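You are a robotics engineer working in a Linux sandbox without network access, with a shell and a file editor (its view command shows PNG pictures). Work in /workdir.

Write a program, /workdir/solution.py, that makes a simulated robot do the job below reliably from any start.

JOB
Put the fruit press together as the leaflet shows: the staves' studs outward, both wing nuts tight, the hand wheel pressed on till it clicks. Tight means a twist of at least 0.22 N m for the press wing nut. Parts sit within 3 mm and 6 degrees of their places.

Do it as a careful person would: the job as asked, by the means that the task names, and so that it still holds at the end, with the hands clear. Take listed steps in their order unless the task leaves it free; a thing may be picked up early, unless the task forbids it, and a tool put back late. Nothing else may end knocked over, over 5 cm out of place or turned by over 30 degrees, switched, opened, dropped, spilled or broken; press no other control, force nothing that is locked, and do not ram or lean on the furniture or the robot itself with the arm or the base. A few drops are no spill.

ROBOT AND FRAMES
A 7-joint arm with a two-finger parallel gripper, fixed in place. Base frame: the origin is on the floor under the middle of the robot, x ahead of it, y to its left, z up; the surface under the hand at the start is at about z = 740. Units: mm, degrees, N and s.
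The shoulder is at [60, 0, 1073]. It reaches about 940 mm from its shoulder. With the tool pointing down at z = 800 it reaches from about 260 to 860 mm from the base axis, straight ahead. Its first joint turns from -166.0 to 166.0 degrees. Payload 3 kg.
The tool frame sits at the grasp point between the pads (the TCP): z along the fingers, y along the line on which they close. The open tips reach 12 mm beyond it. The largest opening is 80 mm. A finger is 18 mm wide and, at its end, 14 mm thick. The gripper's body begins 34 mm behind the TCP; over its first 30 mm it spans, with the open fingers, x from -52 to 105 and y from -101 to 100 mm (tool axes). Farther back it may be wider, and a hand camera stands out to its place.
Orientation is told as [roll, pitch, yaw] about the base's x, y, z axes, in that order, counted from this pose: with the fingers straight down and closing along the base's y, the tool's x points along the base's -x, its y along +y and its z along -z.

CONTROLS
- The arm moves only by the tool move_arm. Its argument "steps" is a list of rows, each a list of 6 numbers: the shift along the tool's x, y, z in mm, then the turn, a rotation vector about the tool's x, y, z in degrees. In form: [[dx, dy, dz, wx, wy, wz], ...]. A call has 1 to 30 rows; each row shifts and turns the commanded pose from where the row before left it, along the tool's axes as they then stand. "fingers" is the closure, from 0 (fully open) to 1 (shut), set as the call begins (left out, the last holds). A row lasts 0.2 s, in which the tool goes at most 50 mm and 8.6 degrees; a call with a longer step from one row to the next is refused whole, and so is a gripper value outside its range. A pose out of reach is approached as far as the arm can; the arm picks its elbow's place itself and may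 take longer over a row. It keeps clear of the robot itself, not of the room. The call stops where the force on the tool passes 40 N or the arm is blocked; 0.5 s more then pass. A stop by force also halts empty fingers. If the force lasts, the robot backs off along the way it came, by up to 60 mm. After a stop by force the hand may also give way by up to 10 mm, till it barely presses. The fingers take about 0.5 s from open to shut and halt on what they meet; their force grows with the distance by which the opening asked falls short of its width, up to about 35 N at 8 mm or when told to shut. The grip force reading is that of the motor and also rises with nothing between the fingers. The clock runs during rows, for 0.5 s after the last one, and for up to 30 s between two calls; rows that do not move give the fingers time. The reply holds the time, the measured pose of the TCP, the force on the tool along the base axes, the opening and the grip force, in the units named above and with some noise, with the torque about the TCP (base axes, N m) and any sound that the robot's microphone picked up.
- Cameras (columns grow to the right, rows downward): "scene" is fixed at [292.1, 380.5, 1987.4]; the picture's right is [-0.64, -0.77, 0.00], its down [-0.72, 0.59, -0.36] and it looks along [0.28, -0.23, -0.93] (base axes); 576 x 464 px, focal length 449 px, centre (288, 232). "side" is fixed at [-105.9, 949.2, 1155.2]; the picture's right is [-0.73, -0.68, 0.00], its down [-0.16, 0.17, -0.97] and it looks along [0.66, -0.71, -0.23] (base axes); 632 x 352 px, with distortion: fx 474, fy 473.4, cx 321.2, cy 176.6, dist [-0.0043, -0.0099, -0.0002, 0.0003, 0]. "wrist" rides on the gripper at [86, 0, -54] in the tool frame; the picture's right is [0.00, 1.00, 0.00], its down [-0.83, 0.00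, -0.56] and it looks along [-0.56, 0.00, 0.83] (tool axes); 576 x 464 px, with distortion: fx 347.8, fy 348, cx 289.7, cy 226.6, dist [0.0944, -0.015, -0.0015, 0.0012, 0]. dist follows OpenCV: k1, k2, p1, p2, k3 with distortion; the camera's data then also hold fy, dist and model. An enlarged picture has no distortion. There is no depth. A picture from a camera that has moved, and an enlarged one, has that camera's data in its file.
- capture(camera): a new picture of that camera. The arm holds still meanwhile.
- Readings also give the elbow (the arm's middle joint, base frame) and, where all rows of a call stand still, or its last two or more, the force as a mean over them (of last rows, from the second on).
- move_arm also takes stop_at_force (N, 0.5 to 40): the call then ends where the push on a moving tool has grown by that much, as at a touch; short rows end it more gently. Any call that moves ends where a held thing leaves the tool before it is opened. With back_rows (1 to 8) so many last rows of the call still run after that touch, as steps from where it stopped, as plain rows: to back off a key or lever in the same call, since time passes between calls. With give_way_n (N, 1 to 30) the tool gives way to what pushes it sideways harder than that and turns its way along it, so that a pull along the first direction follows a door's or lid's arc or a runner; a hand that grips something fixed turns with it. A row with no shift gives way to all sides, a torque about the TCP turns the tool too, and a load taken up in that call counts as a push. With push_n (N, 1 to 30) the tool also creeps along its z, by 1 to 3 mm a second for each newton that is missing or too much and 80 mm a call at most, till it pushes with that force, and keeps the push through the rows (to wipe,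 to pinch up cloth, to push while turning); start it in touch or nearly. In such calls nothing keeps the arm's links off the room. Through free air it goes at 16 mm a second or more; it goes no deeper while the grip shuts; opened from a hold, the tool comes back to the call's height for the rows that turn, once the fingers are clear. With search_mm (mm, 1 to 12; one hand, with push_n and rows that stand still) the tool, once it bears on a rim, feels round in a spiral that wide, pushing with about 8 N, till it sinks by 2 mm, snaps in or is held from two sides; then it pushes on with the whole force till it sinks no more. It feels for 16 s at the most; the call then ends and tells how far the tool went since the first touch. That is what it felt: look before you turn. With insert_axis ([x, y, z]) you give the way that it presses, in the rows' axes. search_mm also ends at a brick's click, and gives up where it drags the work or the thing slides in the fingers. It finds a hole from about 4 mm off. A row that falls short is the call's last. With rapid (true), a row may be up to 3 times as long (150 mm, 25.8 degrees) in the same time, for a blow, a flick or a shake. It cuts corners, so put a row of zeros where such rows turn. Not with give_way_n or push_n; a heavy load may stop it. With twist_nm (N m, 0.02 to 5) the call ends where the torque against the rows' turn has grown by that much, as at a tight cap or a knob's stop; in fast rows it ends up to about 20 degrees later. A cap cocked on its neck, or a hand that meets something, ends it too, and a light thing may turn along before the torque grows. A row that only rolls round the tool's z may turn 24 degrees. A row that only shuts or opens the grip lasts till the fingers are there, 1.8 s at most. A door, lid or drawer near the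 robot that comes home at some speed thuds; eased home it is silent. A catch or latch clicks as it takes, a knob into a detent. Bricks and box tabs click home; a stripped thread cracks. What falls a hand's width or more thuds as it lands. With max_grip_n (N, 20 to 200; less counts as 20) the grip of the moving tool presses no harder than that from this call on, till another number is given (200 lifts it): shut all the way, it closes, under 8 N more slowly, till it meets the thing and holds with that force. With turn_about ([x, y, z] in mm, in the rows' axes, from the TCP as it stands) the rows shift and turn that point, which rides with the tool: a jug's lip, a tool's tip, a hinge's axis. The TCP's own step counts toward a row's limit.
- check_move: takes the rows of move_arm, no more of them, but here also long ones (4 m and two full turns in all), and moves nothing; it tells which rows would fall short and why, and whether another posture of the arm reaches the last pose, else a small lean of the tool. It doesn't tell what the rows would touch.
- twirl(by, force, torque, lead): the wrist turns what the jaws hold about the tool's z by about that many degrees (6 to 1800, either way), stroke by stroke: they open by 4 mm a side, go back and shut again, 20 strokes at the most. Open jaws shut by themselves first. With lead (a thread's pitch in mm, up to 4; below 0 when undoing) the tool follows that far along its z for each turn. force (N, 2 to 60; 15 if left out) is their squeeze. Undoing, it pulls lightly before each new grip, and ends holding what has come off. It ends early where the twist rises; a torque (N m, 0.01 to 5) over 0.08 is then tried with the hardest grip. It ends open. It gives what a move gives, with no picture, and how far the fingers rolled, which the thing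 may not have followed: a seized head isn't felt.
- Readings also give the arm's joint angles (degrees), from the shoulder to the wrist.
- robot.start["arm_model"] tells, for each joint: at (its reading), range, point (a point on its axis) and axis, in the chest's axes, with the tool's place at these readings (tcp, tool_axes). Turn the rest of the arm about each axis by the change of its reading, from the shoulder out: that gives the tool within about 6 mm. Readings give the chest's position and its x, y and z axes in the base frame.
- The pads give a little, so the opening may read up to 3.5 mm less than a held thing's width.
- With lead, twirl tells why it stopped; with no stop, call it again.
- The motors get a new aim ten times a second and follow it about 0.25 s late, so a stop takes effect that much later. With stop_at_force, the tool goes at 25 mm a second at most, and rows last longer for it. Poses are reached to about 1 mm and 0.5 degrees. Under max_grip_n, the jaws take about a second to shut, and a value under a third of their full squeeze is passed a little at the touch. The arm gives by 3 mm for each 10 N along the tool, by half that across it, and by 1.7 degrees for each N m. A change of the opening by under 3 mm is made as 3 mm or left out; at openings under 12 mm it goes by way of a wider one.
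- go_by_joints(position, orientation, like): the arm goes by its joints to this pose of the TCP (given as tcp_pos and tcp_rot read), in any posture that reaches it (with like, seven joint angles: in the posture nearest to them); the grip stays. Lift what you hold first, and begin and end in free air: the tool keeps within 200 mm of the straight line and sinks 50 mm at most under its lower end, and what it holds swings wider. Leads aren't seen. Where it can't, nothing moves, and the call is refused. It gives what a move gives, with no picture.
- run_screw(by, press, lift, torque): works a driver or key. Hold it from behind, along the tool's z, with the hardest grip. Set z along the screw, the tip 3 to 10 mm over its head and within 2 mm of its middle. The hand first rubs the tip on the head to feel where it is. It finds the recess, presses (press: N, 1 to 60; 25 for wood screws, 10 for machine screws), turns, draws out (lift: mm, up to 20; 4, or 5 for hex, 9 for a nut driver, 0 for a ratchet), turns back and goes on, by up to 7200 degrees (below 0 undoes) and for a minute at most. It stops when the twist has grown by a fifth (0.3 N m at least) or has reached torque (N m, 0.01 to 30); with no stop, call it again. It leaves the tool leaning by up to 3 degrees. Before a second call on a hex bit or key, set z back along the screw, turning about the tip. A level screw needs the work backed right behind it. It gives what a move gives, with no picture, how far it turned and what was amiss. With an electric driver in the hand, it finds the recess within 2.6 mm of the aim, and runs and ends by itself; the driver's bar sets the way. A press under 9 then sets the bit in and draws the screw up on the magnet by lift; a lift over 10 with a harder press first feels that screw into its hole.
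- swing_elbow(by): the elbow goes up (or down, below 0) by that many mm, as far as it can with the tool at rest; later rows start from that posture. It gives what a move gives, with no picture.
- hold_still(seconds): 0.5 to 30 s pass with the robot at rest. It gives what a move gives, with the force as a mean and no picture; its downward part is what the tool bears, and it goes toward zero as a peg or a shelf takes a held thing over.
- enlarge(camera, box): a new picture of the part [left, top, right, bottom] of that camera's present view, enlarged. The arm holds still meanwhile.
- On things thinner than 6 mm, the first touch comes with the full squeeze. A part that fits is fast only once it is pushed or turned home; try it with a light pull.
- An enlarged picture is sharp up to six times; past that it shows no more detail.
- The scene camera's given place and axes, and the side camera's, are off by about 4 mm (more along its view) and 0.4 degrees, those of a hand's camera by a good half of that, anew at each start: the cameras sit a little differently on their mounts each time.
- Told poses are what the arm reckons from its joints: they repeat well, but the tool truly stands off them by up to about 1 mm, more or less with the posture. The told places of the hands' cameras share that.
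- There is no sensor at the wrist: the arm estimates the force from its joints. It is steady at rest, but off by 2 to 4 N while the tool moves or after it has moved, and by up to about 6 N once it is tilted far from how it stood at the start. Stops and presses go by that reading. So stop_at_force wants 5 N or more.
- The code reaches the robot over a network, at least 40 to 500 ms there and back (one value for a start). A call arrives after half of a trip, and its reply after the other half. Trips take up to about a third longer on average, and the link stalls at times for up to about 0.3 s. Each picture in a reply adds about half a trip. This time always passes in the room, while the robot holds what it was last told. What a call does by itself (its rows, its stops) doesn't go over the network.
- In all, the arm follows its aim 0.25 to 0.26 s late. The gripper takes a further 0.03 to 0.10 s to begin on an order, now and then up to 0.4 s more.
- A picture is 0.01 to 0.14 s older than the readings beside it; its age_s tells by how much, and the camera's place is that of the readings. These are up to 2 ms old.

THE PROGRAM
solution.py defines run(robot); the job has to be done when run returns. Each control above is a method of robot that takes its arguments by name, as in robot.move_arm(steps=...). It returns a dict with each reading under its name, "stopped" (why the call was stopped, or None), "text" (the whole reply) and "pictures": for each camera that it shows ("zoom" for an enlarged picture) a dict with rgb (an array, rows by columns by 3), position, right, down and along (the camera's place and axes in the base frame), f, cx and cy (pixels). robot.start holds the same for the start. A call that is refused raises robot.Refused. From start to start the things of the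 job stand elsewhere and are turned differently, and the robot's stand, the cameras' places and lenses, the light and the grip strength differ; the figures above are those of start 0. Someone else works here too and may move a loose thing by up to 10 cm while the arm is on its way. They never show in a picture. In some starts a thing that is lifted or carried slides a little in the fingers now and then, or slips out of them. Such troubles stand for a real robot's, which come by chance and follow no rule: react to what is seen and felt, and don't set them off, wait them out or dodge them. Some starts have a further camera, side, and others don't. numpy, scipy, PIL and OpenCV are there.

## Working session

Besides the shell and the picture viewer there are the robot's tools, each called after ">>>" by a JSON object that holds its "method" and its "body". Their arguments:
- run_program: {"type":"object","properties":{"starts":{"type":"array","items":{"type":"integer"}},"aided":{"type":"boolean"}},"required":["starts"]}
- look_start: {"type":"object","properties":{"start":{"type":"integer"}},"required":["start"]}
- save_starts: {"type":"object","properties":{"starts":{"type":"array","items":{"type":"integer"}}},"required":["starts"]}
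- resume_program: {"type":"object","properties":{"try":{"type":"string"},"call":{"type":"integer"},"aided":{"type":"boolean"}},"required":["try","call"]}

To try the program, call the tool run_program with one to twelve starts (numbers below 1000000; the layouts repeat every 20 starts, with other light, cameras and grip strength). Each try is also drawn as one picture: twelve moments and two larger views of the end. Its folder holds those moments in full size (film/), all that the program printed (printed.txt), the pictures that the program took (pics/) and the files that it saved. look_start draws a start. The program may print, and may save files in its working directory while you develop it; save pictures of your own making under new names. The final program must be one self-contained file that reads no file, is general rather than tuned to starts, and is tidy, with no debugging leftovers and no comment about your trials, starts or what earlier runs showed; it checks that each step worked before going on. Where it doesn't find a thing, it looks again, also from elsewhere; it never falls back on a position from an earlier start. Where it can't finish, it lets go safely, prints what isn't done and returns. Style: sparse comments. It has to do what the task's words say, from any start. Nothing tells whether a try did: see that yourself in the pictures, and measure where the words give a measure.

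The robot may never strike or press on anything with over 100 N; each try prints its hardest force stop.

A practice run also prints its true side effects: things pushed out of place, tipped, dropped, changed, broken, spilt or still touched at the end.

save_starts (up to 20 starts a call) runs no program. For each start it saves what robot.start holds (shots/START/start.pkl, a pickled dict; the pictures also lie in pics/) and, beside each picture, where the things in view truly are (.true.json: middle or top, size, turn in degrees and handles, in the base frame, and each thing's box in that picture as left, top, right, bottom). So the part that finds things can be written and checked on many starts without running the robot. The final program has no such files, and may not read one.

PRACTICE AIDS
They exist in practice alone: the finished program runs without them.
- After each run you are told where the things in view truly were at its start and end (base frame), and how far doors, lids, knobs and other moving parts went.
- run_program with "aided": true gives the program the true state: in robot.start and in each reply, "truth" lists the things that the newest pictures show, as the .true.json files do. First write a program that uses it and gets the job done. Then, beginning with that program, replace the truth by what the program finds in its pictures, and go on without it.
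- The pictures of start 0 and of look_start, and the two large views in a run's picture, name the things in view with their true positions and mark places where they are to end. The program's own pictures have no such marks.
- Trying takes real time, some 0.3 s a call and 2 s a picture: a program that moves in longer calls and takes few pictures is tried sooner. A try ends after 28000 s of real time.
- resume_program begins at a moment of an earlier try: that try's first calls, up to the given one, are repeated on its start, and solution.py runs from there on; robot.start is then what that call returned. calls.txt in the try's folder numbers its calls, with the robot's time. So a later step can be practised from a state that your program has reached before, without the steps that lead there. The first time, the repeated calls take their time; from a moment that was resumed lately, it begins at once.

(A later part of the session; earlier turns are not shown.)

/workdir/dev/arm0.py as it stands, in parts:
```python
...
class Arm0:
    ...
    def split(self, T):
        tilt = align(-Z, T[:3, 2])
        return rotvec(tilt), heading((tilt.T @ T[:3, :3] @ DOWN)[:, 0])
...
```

View /tmp/a.png

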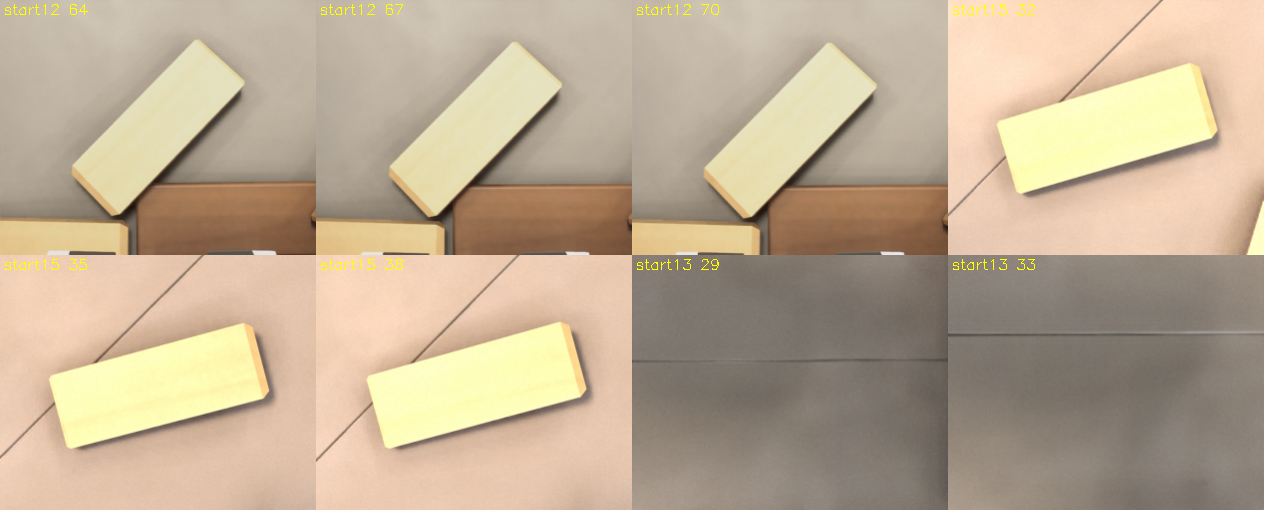

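```bash
cd /workdir; cat > dev/dragstat.py <<'E'
import sys,re,glob,numpy as np
np.set_printoptions(precision=1,suppress=True,linewidth=200)
vec=lambda s:[np.array(v.split(),float) for v in re.findall(r'\[([^\]]*)\]',s)]
for run in sys.argv[1:]:
  for f in sorted(glob.glob(f'/workdir/runs/{run}*/log.txt')):
    L=open(f).read().split('\n')
    for i,l in enumerate(L):
        if 'DRAG' in l and l.endswith('False'):
            a,b,z=vec(l); R=L[i+1:i+14]
            g=lambda w:next((x for x in R if w in x),'')
            nxt=next((x for x in R if ' refit ' in x),'')
            print(f.split('/')[-2],l.split()[1],l.split()[4],a[:2].round(),(b-a)[:2].round(),'z',z[2],'low',g(' lower ').split()[4:5],'F',vec(g('pressed'))[:1],'dz',[v[2] for v in vec(g('dragged'))],'|',' '.join(nxt.split()[5:]))
E
python3 dev/dragstat.py 032 036 | sed 's/array//g; s/  */ /g'
```

```text
032_start0 c47 stave [685. 609.] [-140. 0.] z -0.8 low ['5.67'] F [([-0.4, 1.1, 1.7])] dz [np.float64(-0.3), np.float64(2.9)] | 0.86 [5.8 1.5 0.8] 1.99
032_start1 c45 stave [808. 71.] [ 0. 100.] z -0.9 low ['5.69'] F [([-1.3, 0. , 5.7])] dz [np.float64(-1.0), np.float64(5.5)] | 0.39 [1. 0.3 0.1] 4.40
032_start10 c64 stave [586. 696.] [-104. -60.] z -0.8 low ['2.96'] F [([0.7, 0.4, 7.5])] dz [np.float64(0.0), np.float64(13.0)] | 0.81 [-1.2 0. -1.6] 1.94
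032_start10 c92 yoke [826. 497.] [-25. -43.] z -0.8 low ['5.01'] F [([-1.1, 1.6, 4.5])] dz [np.float64(-3.4), np.float64(2.1)] | 0.06 [ 1. -1. -0.] 1.57
032_start10 c375 stave [690. 359.] [26. 97.] z -0.9 low ['4.75'] F [([1.1, 1.8, 5.1])] dz [np.float64(-2.8), np.float64(2.6)] | 0.06 [ 1.3 -1.7 0.4] 3.29
032_start2 c77 stave [915. 125.] [-40. 0.] z -0.8 low ['6.24'] F [([-0.7, 2.1, 5.3])] dz [np.float64(-1.1), np.float64(3.5)] | 0.85 [4.1 2.9 0.7] 2.84
032_start2 c703 wing [ 476. -325.] [58. 16.] z -1.0 low ['5.84'] F [([-1.2, 0.1, 4.7])] dz [np.float64(-0.3), np.float64(7.0)] | nut 0.68 [ 0.7 -2.9 0. ] 3.10
032_start2 c712 wing [ 534. -313.] [58. 16.] z -1.0 low ['6.46'] F [([-0.2, -1.8, 5.6])] dz [np.float64(-0.3), np.float64(8.0)] | nut 0.68 [0.3 0.3 0.1] 0.69
032_start2 c721 wing [ 592. -298.] [58. 16.] z -1.0 low ['6.27'] F [([-1.3, -1.1, 7.7])] dz [np.float64(-0.3), np.float64(8.1)] | nut 0.67 [ 0.3 -0.4 0.1] 0.23
032_start2 c730 wing [ 649. -284.] [-75. 130.] z -1.0 low ['6.22'] F [([-1.5, -0.3, 5.9])] dz [np.float64(0.1), np.float64(6.7)] | nut 0.43 [ 2.9 -5.2 -0.1] 16.10
032_start2 c743 wing [ 577. -161.] [-58. 16.] z -1.0 low ['5.72'] F [([-2.1, -0.3, 8.9])] dz [np.float64(-1.7), np.float64(6.1)] | nut 0.04 [-0.1 0.4 -0. ] 0.25
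032_start4 c47 stave [807. 151.] [ 35. -35.] z -0.9 low ['5.30'] F [([ 3.1, -0.1, 3.3])] dz [np.float64(-3.9), np.float64(0.4)] | 0.04 [-4.6 -0.7 0. ] 0.88
032_start4 c77 stave [858. 216.] [-21. 21.] z -0.9 low ['5.32'] F [([0.6, 0. , 4.8])] dz [np.float64(0.0), np.float64(5.4)] | 0.83 [-0.2 0.3 0.3] 0.49
032_start5 c71 stave [556. 193.] [-80. 0.] z -1.0 low ['5.74'] F [([0.1, 1.1, 2.3])] dz [np.float64(0.0), np.float64(9.1)] | 0.84 [-0.8 1.8 0.4] 0.82
032_start5 c95 stave [629. 212.] [-160. 0.] z -0.9 low ['5.13'] F [([-0.8, 1. , 12.1])] dz [np.float64(-5.6), np.float64(1.0)] | 0.00 [-0.1 0. -0. ] 0.02
032_start5 c109 stave [733. 363.] [ 21. -21.] z -0.9 low ['2.36'] F [([-1.8, -1.3, 3.9])] dz [np.float64(-4.2), np.float64(0.3)] | 0.63 [4.7 3.3 2.1] 8.40
032_start5 c769 wing [561. -1.] [-39. -10.] z -1.0 low ['9.28'] F [([-1.3, -0.5, 8.5])] dz [np.float64(-4.4), np.float64(1.2)] | nut 0.00 [0.1 0. 0. ] 0.02
032_start5 c785 wing [556. -3.] [20. 35.] z -1.0 low ['7.28'] F [([0. , 0.5, 6.1])] dz [np.float64(-3.5), np.float64(2.3)] | nut 0.00 [ 0.2 -0. -0. ] 16.01
032_start5 c802 wing [556. -4.] [10. 39.] z -1.0 low ['6.34'] F [([0.7, 1.1, 6.3])] dz [np.float64(-4.0), np.float64(1.5)] | nut 0.00 [-0. 0. -0.] 16.02
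032_start5 c819 wing [557. 2.] [20. 35.] z -1.0 low ['3.83'] F [([1.6, 2.3, 5.7])] dz [np.float64(-2.5), np.float64(5.4)] | nut 0.01 [-0.4 -0.1 0. ] 0.22
032_start5 c836 wing [555. 1.] [20. 35.] z -1.0 low ['7.42'] F [([0.2, 1.1, 7.1])] dz [np.float64(-4.7), np.float64(1.7)] | nut 0.02 [ 0.1 -0.2 0. ] 16.00
032_start5 c853 wing [568. 21.] [-39. -10.] z -1.0 low ['5.38'] F [([-1. , -1.7, 8.2])] dz [np.float64(0.0), np.float64(7.9)] | nut 0.77 [-1.4 -0.7 0.1] 0.43
032_start5 c862 wing [530. 10.] [10. 39.] z -1.0 low ['5.21'] F [([ 0.9, -1.9, 7.9])] dz [np.float64(-0.2), np.float64(8.2)] | nut 0.61 [-0.8 -0.4 0. ] 0.27
032_start5 c872 wing [540. 47.] [ 31. -116.] z -1.0 low ['5.92'] F [([-1.1, -0.6, 7.6])] dz [np.float64(-0.4), np.float64(13.4)] | nut 0.74 [-0.4 5.2 -0.1] 15.32
032_start6 c76 stave [810. 100.] [ 20. -35.] z -1.0 low ['4.56'] F [([ 0.3, -0.1, 3. ])] dz [np.float64(-5.0), np.float64(0.7)] | 0.87 [0.9 5.2 0. ] 8.15
032_start6 c101 stave [888. 113.] [-35. -35.] z -0.9 low ['4.89'] F [([-1. , -0.6, 5.7])] dz [np.float64(-0.4), np.float64(5.6)] | 0.85 [-0.1 0.5 -0.2] 2.18
032_start6 c126 stave [821. 175.] [ 21. -77.] z -0.9 low ['5.27'] F [([2. , 0.3, 2.8])] dz [np.float64(-0.1), np.float64(3.5)] | 0.82 [-0.6 0.6 -0.7] 0.79
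032_start8 c24 yoke [957. 120.] [-40. -69.] z -0.8 low ['6.86'] F [([-1.3, 2.2, 1.4])] dz [np.float64(-0.1), np.float64(3.7)] | 0.03 [-0.6 3.9 0. ] 0.90
032_start8 c758 wing [ 417. -354.] [58. 16.] z -1.0 low ['5.44'] F [([0. , 2.6, 4.9])] dz [np.float64(-0.1), np.float64(8.1)] | nut 0.78 [0.4 1.1 0.1] 0.83
032_start8 c767 wing [ 476. -339.] [58. 16.] z -1.0 low ['5.27'] F [([-1.1, 1.1, 4.2])] dz [np.float64(-0.1), np.float64(6.9)] | nut 0.78 [-0.7 -0.1 0. ] 0.54
032_start8 c776 wing [ 532. -325.] [58. 16.] z -1.0 low ['5.01'] F [([-1.2, 3.4, 5.8])] dz [np.float64(0.2), np.float64(6.2)] | nut 0.77 [ 0.4 0.1 -0. ] 0.15
032_start8 c785 wing [ 590. -311.] [58. 16.] z -1.0 low ['5.30'] F [([ 1.2, -1.1, 2. ])] dz [np.float64(-0.4), np.float64(7.6)] | nut 0.77 [-0.3 0.2 0.1] 0.72
032_start8 c794 wing [ 648. -296.] [-75. 130.] z -1.0 low ['5.41'] F [([-1.4, 0.5, 2.7])] dz [np.float64(-0.1), np.float64(7.5)] | nut 0.75 [-0.3 -0.6 0. ] 1.15
032_start8 c805 wing [ 576. -168.] [-50. 50.] z -1.0 low ['5.53'] F [([-0.9, -0.4, 4.2])] dz [np.float64(-0.1), np.float64(6.0)] | nut 0.75 [-0.8 1.7 0.1] 0.55
032_start8 c815 wing [ 527. -119.] [ -36. -135.] z -1.0 low ['5.35'] F [([-1.4, 0.6, 4.9])] dz [np.float64(-0.1), np.float64(9.8)] | nut 0.75 [ 0.3 -0.7 0.1] 0.22
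032_start8 c824 wing [ 492. -253.] [58. 16.] z -1.0 low ['5.45'] F [([-1.1, 0.8, 3.1])] dz [np.float64(0.0), np.float64(6.2)] | nut 0.76 [0. 1.2 0.1] 0.70
032_start8 c833 wing [ 550. -237.] [58. 16.] z -1.0 low ['5.40'] F [([-1. , 0.1, 2.3])] dz [np.float64(0.0), np.float64(9.1)] | nut 0.73 [ 0.1 -0.8 0. ] 1.06
032_start8 c842 wing [ 607. -224.] [52. 30.] z -1.0 low ['5.43'] F [([-1.1, 0.2, 5.2])] dz [np.float64(0.1), np.float64(5.8)] | nut 0.76 [ 0.3 -0. 0.1] 0.25
032_start8 c852 wing [ 660. -195.] [-126. 34.] z -1.0 low ['5.37'] F [([-0.1, -1. , 2.2])] dz [np.float64(0.0), np.float64(8.8)] | nut 0.46 [4.4 2. 0.1] 18.09
032_start8 c864 wing [ 541. -159.] [ -36. -135.] z -1.0 low ['5.83'] F [([-0.6, 0. , 4.2])] dz [np.float64(-0.3), np.float64(12.0)] | nut 0.78 [ 0.8 -1.9 0.2] 1.06
032_start9 c46 stave [728. 309.] [17. 10.] z -1.0 low ['5.95'] F [([-1.4, 0.1, 6.4])] dz [np.float64(1.1), np.float64(9.2)] | 0.83 [-0.9 -5.4 0.6] 6.61
032_start9 c58 stave [552. 470.] [-106. 28.] z -1.0 low ['5.26'] F [([0. , 1.3, 5.1])] dz [np.float64(-3.4), np.float64(0.3)] | 0.02 [ 1. -0.3 0. ] 1.40
032_start9 c72 stave [744. 313.] [26. 15.] z -1.0 low ['4.70'] F [([-1.6, -2.4, 4.8])] dz [np.float64(-0.1), np.float64(7.2)] | 0.05 [-0.7 -0.3 0. ] 0.12
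032_start9 c88 stave [762. 332.] [20. 0.] z -1.0 low ['5.92'] F [([ 0.6, -3. , 6.6])] dz [np.float64(-2.0), np.float64(5.2)] | 0.81 [2.6 0.5 2.1] 5.25
032_start9 c117 stave [783. 334.] [15. 26.] z -1.0 low ['4.38'] F [([-1. , 0.7, 6. ])] dz [np.float64(-2.0), np.float64(4.5)] | 0.76 [-0.4 -7. 0.9] 5.40
032_start9 c128 stave [800. 352.] [10. 17.] z -0.9 low ['5.10'] F [([-1.9, 1.2, 5.7])] dz [np.float64(-0.2), np.float64(9.6)] | 0.78 [-0.5 -0.8 1.3] 11.42
032_start9 c435 stave [528. 476.] [-139. -80.] z -1.0 low ['4.64'] F [([1.4, 0.1, 8. ])] dz [np.float64(-2.6), np.float64(2.0)] | 0.01 [-0.1 0.7 0. ] 0.15
032_start9 c451 stave [519. 472.] [-154. 41.] z -1.0 low ['4.16'] F [([-2. , -0.7, 6.2])] dz [np.float64(0.0), np.float64(6.9)] | 0.83 [-0.4 -0.2 -0.8] 1.88
036_start11 c44 stave [650. 211.] [-68. -18.] z -1.0 low ['-0.22'] F [([1.3, 0.4, 0.4])] dz [np.float64(-1.6), np.float64(0.0)] | 0.09 [-4.8 3.3 -0.1] 0.29
036_start11 c60 stave [650. 202.] [-160. 0.] z -0.9 low ['4.69'] F [([0.4, 2.7, 5.2])] dz [np.float64(-5.4), np.float64(0.3)] | 0.86 [0.1 1.1 0.1] 12.14
036_start12 c43 stave [579. 260.] [-87. -50.] z -1.0 low ['0.37'] F [([ 2.4, -0.3, 1.4])] dz [np.float64(-1.8), np.float64(0.5)] | 0.00 [ 0. -0. 0.] 0.01
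036_start13 c90 stave [ 748. -517.] [-69. -40.] z -0.9 low ['5.43'] F [([-0.9, 2. , 4.6])] dz [np.float64(0.2), np.float64(5.1)] | 0.86 [ 0.4 1. -0.2] 0.54
036_start13 c119 stave [ 934. -111.] [-99. 99.] z -0.8 low ['6.92'] F [([-0.5, 0.9, 4.6])] dz [np.float64(-3.9), np.float64(-0.6)] | 0.00 [ 0.1 -0.3 0. ] 0.06
036_start13 c135 stave [ 937. -110.] [-80. 139.] z -0.8 low ['6.81'] F [([-0.3, 0. , 4.4])] dz [np.float64(-5.0), np.float64(-1.4)] | 0.00 [-0.1 0.1 -0. ] 0.17
036_start13 c151 stave [935. -95.] [-99. 99.] z -0.8 low ['6.67'] F [([ 0.1, -0.5, 3.8])] dz [np.float64(-4.2), np.float64(0.1)] | 0.00 [0.1 0.1 0. ] 0.04
036_start13 c166 stave [938. -93.] [-113. 113.] z -0.8 low ['6.31'] F [([-0.6, 0.8, 3.5])] dz [np.float64(-3.3), np.float64(-1.2)] | 0.00 [-0.1 0. 0. ] 0.12
036_start13 c182 stave [935. -86.] [-99. 99.] z -0.8 low ['6.66'] F [([ 0.2, -0.4, 3.4])] dz [np.float64(-5.1), np.float64(-1.2)] | 0.00 [ 0. -0.1 0. ] 0.02
036_start13 c197 stave [929. -72.] [-139. 80.] z -0.8 low ['6.73'] F [([-1. , -0.1, 4.2])] dz [np.float64(-0.2), np.float64(6.5)] | 0.87 [-0.7 0.3 0.9] 0.77
036_start14 c46 stave [817. 437.] [-18. -68.] z -0.8 low ['1.23'] F [([-2.2, -0.9, 4.8])] dz [np.float64(-1.1), np.float64(8.0)] | 0.83 [1.5 2.3 0.4] 7.00
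036_start14 c59 stave [801. 372.] [-39. 10.] z -0.9 low ['6.89'] F [([ 0.1, -0.6, 5.8])] dz [np.float64(-0.1), np.float64(5.2)] | 0.79 [-1. 0.8 0.2] 0.76
036_start14 c564 stave [815. 216.] [-16. 58.] z -0.8 low ['7.31'] F [([-1. , 0.6, 2.6])] dz [np.float64(-0.2), np.float64(5.1)] | 0.76 [-4.4 -1.7 0.4] 10.57
036_start15 c41 stave [840. 185.] [ 20. -35.] z -0.9 low ['5.81'] F [([-0.3, -0.3, 5.6])] dz [np.float64(-0.1), np.float64(8.2)] | 0.87 [ 0.2 -0.8 0.3] 0.37
036_start16 c25 stave [859. 42.] [35. 61.] z -0.9 low ['5.56'] F [([-3.7, -1. , 7.2])] dz [np.float64(0.0), np.float64(7.2)] | 0.81 [-0.6 -0.8 -1.1] 1.71
036_start17 c111 stave [843. 393.] [-61. -35.] z -0.8 low ['4.08'] F [([-0.6, -1.3, 8.3])] dz [np.float64(-2.4), np.float64(7.8)] | 0.83 [7.4 3. 0.7] 5.54
036_start17 c124 stave [790. 364.] [ 0. -50.] z -0.9 low ['5.52'] F [([ 1. , -2.1, 2.6])] dz [np.float64(0.0), np.float64(5.5)] | 0.84 [-1.2 0.7 -0.3] 1.08
036_start18 c84 stave [931. 19.] [-17. -10.] z -0.9 low ['1.46'] F [([-1.3, 2.7, 8.4])] dz [np.float64(0.1), np.float64(9.2)] | 0.79 [-1.2 0.8 -0.7] 0.87
036_start18 c112 stave [569. -46.] [-99. 99.] z -0.9 low ['8.05'] F [([1.5, 3.7, 5.1])] dz [np.float64(-3.1), np.float64(0.8)] | 0.00 [ 0. -0. 0.] 0.00
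036_start19 c69 stave [895. 252.] [-29. -8.] z -0.8 low ['4.23'] F [([-0.2, -0.9, 5.5])] dz [np.float64(0.6), np.float64(11.7)] | 0.82 [5.1 3.7 0.3] 0.46
036_start19 c80 stave [679. 355.] [-160. 0.] z -0.9 low ['6.08'] F [([-1.3, -0.4, 5.8])] dz [np.float64(-3.2), np.float64(2.4)] | 0.32 [-0. 0. 2.4] 4.24
036_start19 c95 stave [872. 249.] [-39. -10.] z -0.9 low ['5.84'] F [([ 1.2, -2.2, 7. ])] dz [np.float64(-0.3), np.float64(8.2)] | 0.79 [-1.8 1.1 -0.2] 1.29
036_start19 c122 stave [585. 688.] [-155. -42.] z -0.8 low ['6.20'] F [([2. , 0.1, 8.6])] dz [np.float64(0.2), np.float64(7.6)] | 0.84 [-0.3 -0.4 0.3] 1.38
```

```bash
cd /workdir; sed -n 122,128p runs/036_start13/calls.txt | cut -c1-260; ls runs/036_start13 | grep -v "pkl" ; ls runs/036_start13/pics | head -5; ls runs/036_start13/film | head -30
```

```text
122 292.5 s move_arm
123 293.6 s move_arm
124 295.4 s move_arm
125 296.2 s move_arm
126 302.6 s move_arm
127 303.6 s move_arm
128 308.1 s go_by_joints
calls.txt
film
film.png
log.txt
pics
printed.txt
solution.py
000_scene.json
000_scene.png
000_side.json
000_side.png
000_wrist.json
00_0s.png
01_63s.png
02_107s.png
03_153s.png
04_241s.png
05_381s.png
06_546s.png
07_756s.png
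08_1032s.png
09_1206s.png
10_1410s.png
11_1630s.png
```

```bash
cd /workdir; python3 - <<'E'
import re,glob,numpy as np
vec=lambda s:[np.array(v.split(),float) for v in re.findall(r'\[([^\]]*)\]',s)]
for f in sorted(glob.glob('runs/03[2-6]*/log.txt')+glob.glob('runs/029*/log.txt')):
    L=open(f).read().split('\n'); b=None
    for i,l in enumerate(L):
        if ' press 0.' in l and 'target' not in l and b is None: b=vec(l)[0]
        if 'SLIP' in l and b is not None:
            p=vec(l)[0]; nxt=[x for x in L[i:i+40] if ' MOVE ' in x or 'DRAG' in x][:1]
            print(f.split('/')[1],l.split()[4],'from press',(p-b).round(),'dist %.0f'%np.hypot(*(p-b)[:2]))
E
```

```text
032_start0 stave from press [   2. -101.  328.] dist 101
032_start0 stave from press [-39. 130. 328.] dist 136
032_start1 stave from press [-181. -258.  329.] dist 315
032_start2 stave from press [-167.  338.  144.] dist 378
032_start2 stave from press [-171.  339.   55.] dist 380
032_start2 yoke from press [124. 270. 202.] dist 297
032_start2 hand from press [  60. -466.  157.] dist 470
032_start6 stave from press [-302.  495.  216.] dist 580
036_start12 stave from press [-176.   10.  184.] dist 177
036_start12 sleeve from press [ 22. 150. 381.] dist 151
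036_start14 stave from press [  9. 190. 298.] dist 190
036_start14 stave from press [-80.  38. 257.] dist 88
036_start17 stave from press [-107. -559.  220.] dist 569
036_start17 sleeve from press [-244.  481.  211.] dist 539
036_start17 stave from press [-234.  400.  148.] dist 463
036_start17 stave from press [-246.  301.  120.] dist 389
036_start18 wing from press [-291. -280.  158.] dist 404
036_start19 stave from press [-300.   17.  120.] dist 301
036_start19 hand from press [  -4. -511.  293.] dist 511
```

```bash
cd /workdir; cat dev/p1_geom.py; cat dev/ed.py; cat dev/build.py; python3 - <<'E'
import json,glob
f=sorted(glob.glob('/workdir/shots/0/pics/*.true.json'))[0]; d=json.load(open(f)); d=d['things'] if isinstance(d,dict) else d; print(d[1])
E
```

```text
import contextlib
import itertools

import cv2
import numpy as np
from scipy import ndimage
from scipy.spatial import ConvexHull, cKDTree
from scipy.spatial.transform import Rotation

X, Y, Z = np.eye(3)
DOWN = np.diag([-1.0, 1.0, -1.0])


# ---------------------------------------------------------------- geometry

def rot(vector):
    return Rotation.from_rotvec(np.radians(vector)).as_matrix()


def rotvec(R):
    return np.degrees(Rotation.from_matrix(R).as_rotvec())


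def pose(p=(0, 0, 0), R=np.eye(3)):
    T = np.eye(4)
    T[:3, :3], T[:3, 3] = R, p
    return T


def turn(vector):
    return pose(R=rot(vector))


def flat(x, y, z, yaw):
    return pose((x, y, z), rot(Z * yaw))


def inv(T):
    return pose(-T[:3, :3].T @ T[:3, 3], T[:3, :3].T)


def apply(T, points):
    return np.asarray(points, float) @ T[:3, :3].T + T[:3, 3]


def moved(T, shift):
    return pose(T[:3, 3] + shift, T[:3, :3])


def about(point, R):
    return pose(point - R @ point, R)


def norm(v):
    return np.linalg.norm(v, axis=-1)


def unit(v):
    return v / np.maximum(norm(v), 1e-9)[..., None]


def heading(v):
    return np.degrees(np.arctan2(v[1], v[0]))


def toward(angle):
    return np.array([np.cos(np.radians(angle)), np.sin(np.radians(angle)), 0.0])


def wrap(angle, period=360.0):
    return (angle + period / 2) % period - period / 2


def angle_between(a, b):
    return np.degrees(np.arccos(np.clip(unit(a) @ unit(b), -1, 1)))


def align(a, b):
    """The smallest rotation that takes direction a to direction b."""
    return rot(unit(np.cross(a, b)) * angle_between(a, b))


def gap(A, B):
    return norm(A[:3, 3] - B[:3, 3]), norm(rotvec(A[:3, :3].T @ B[:3, :3]))


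def line(A, B, step=40.0, swing=8.0):
    """Poses after A, up to B."""
    w = rotvec(B[:3, :3] @ A[:3, :3].T)
    n = int(max(1, np.ceil(norm(B[:3, 3] - A[:3, 3]) / step), np.ceil(norm(w) / swing)))
    return [pose(A[:3, 3] + (B[:3, 3] - A[:3, 3]) * k / n, rot(w * k / n) @ A[:3, :3]) for k in range(1, n + 1)]
def edit(f,*pairs):
    p=f'/workdir/dev/{f}.py'; s=open(p).read()
    for a,b in pairs:
        if isinstance(a,tuple):
            i=s.index(a[0]); a=s[i:s.index(a[1],i) if a[1] else None]
        assert a in s,a
        s=s.replace(a,b)
    open(p,'w').write(s)
import sys,re
P=['p1_geom','p2_shape','p2_parts','p3_arm','p4_view','p5_world','p6_plan','p7_job']
src='\n\n\n'.join(open(f'/workdir/dev/{n}.py').read().strip('\n') for n in P)+'\n'
if sys.argv[1:]==['final']:
    src=''.join(l for l in src.splitlines(True) if not l.rstrip().endswith('#dev'))
else:
    for n in ['d_base']+sys.argv[1:]: src+='\n'+open(f'/workdir/dev/{n}.py').read()
compile(src,'solution.py','exec'); open('/workdir/solution.py','w').write(src); print(len(src.splitlines()),'lines')
{'name': 'basket stave', 'centre': [549.0, 504.0, 750.0], 'size': [36.0, 14.0, 100.0], 'yaw': 173.0, 'tilt': 90, 'foot_top_z': [743.0, 757.0], 'box': [171, 338, 210, 369]}
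```

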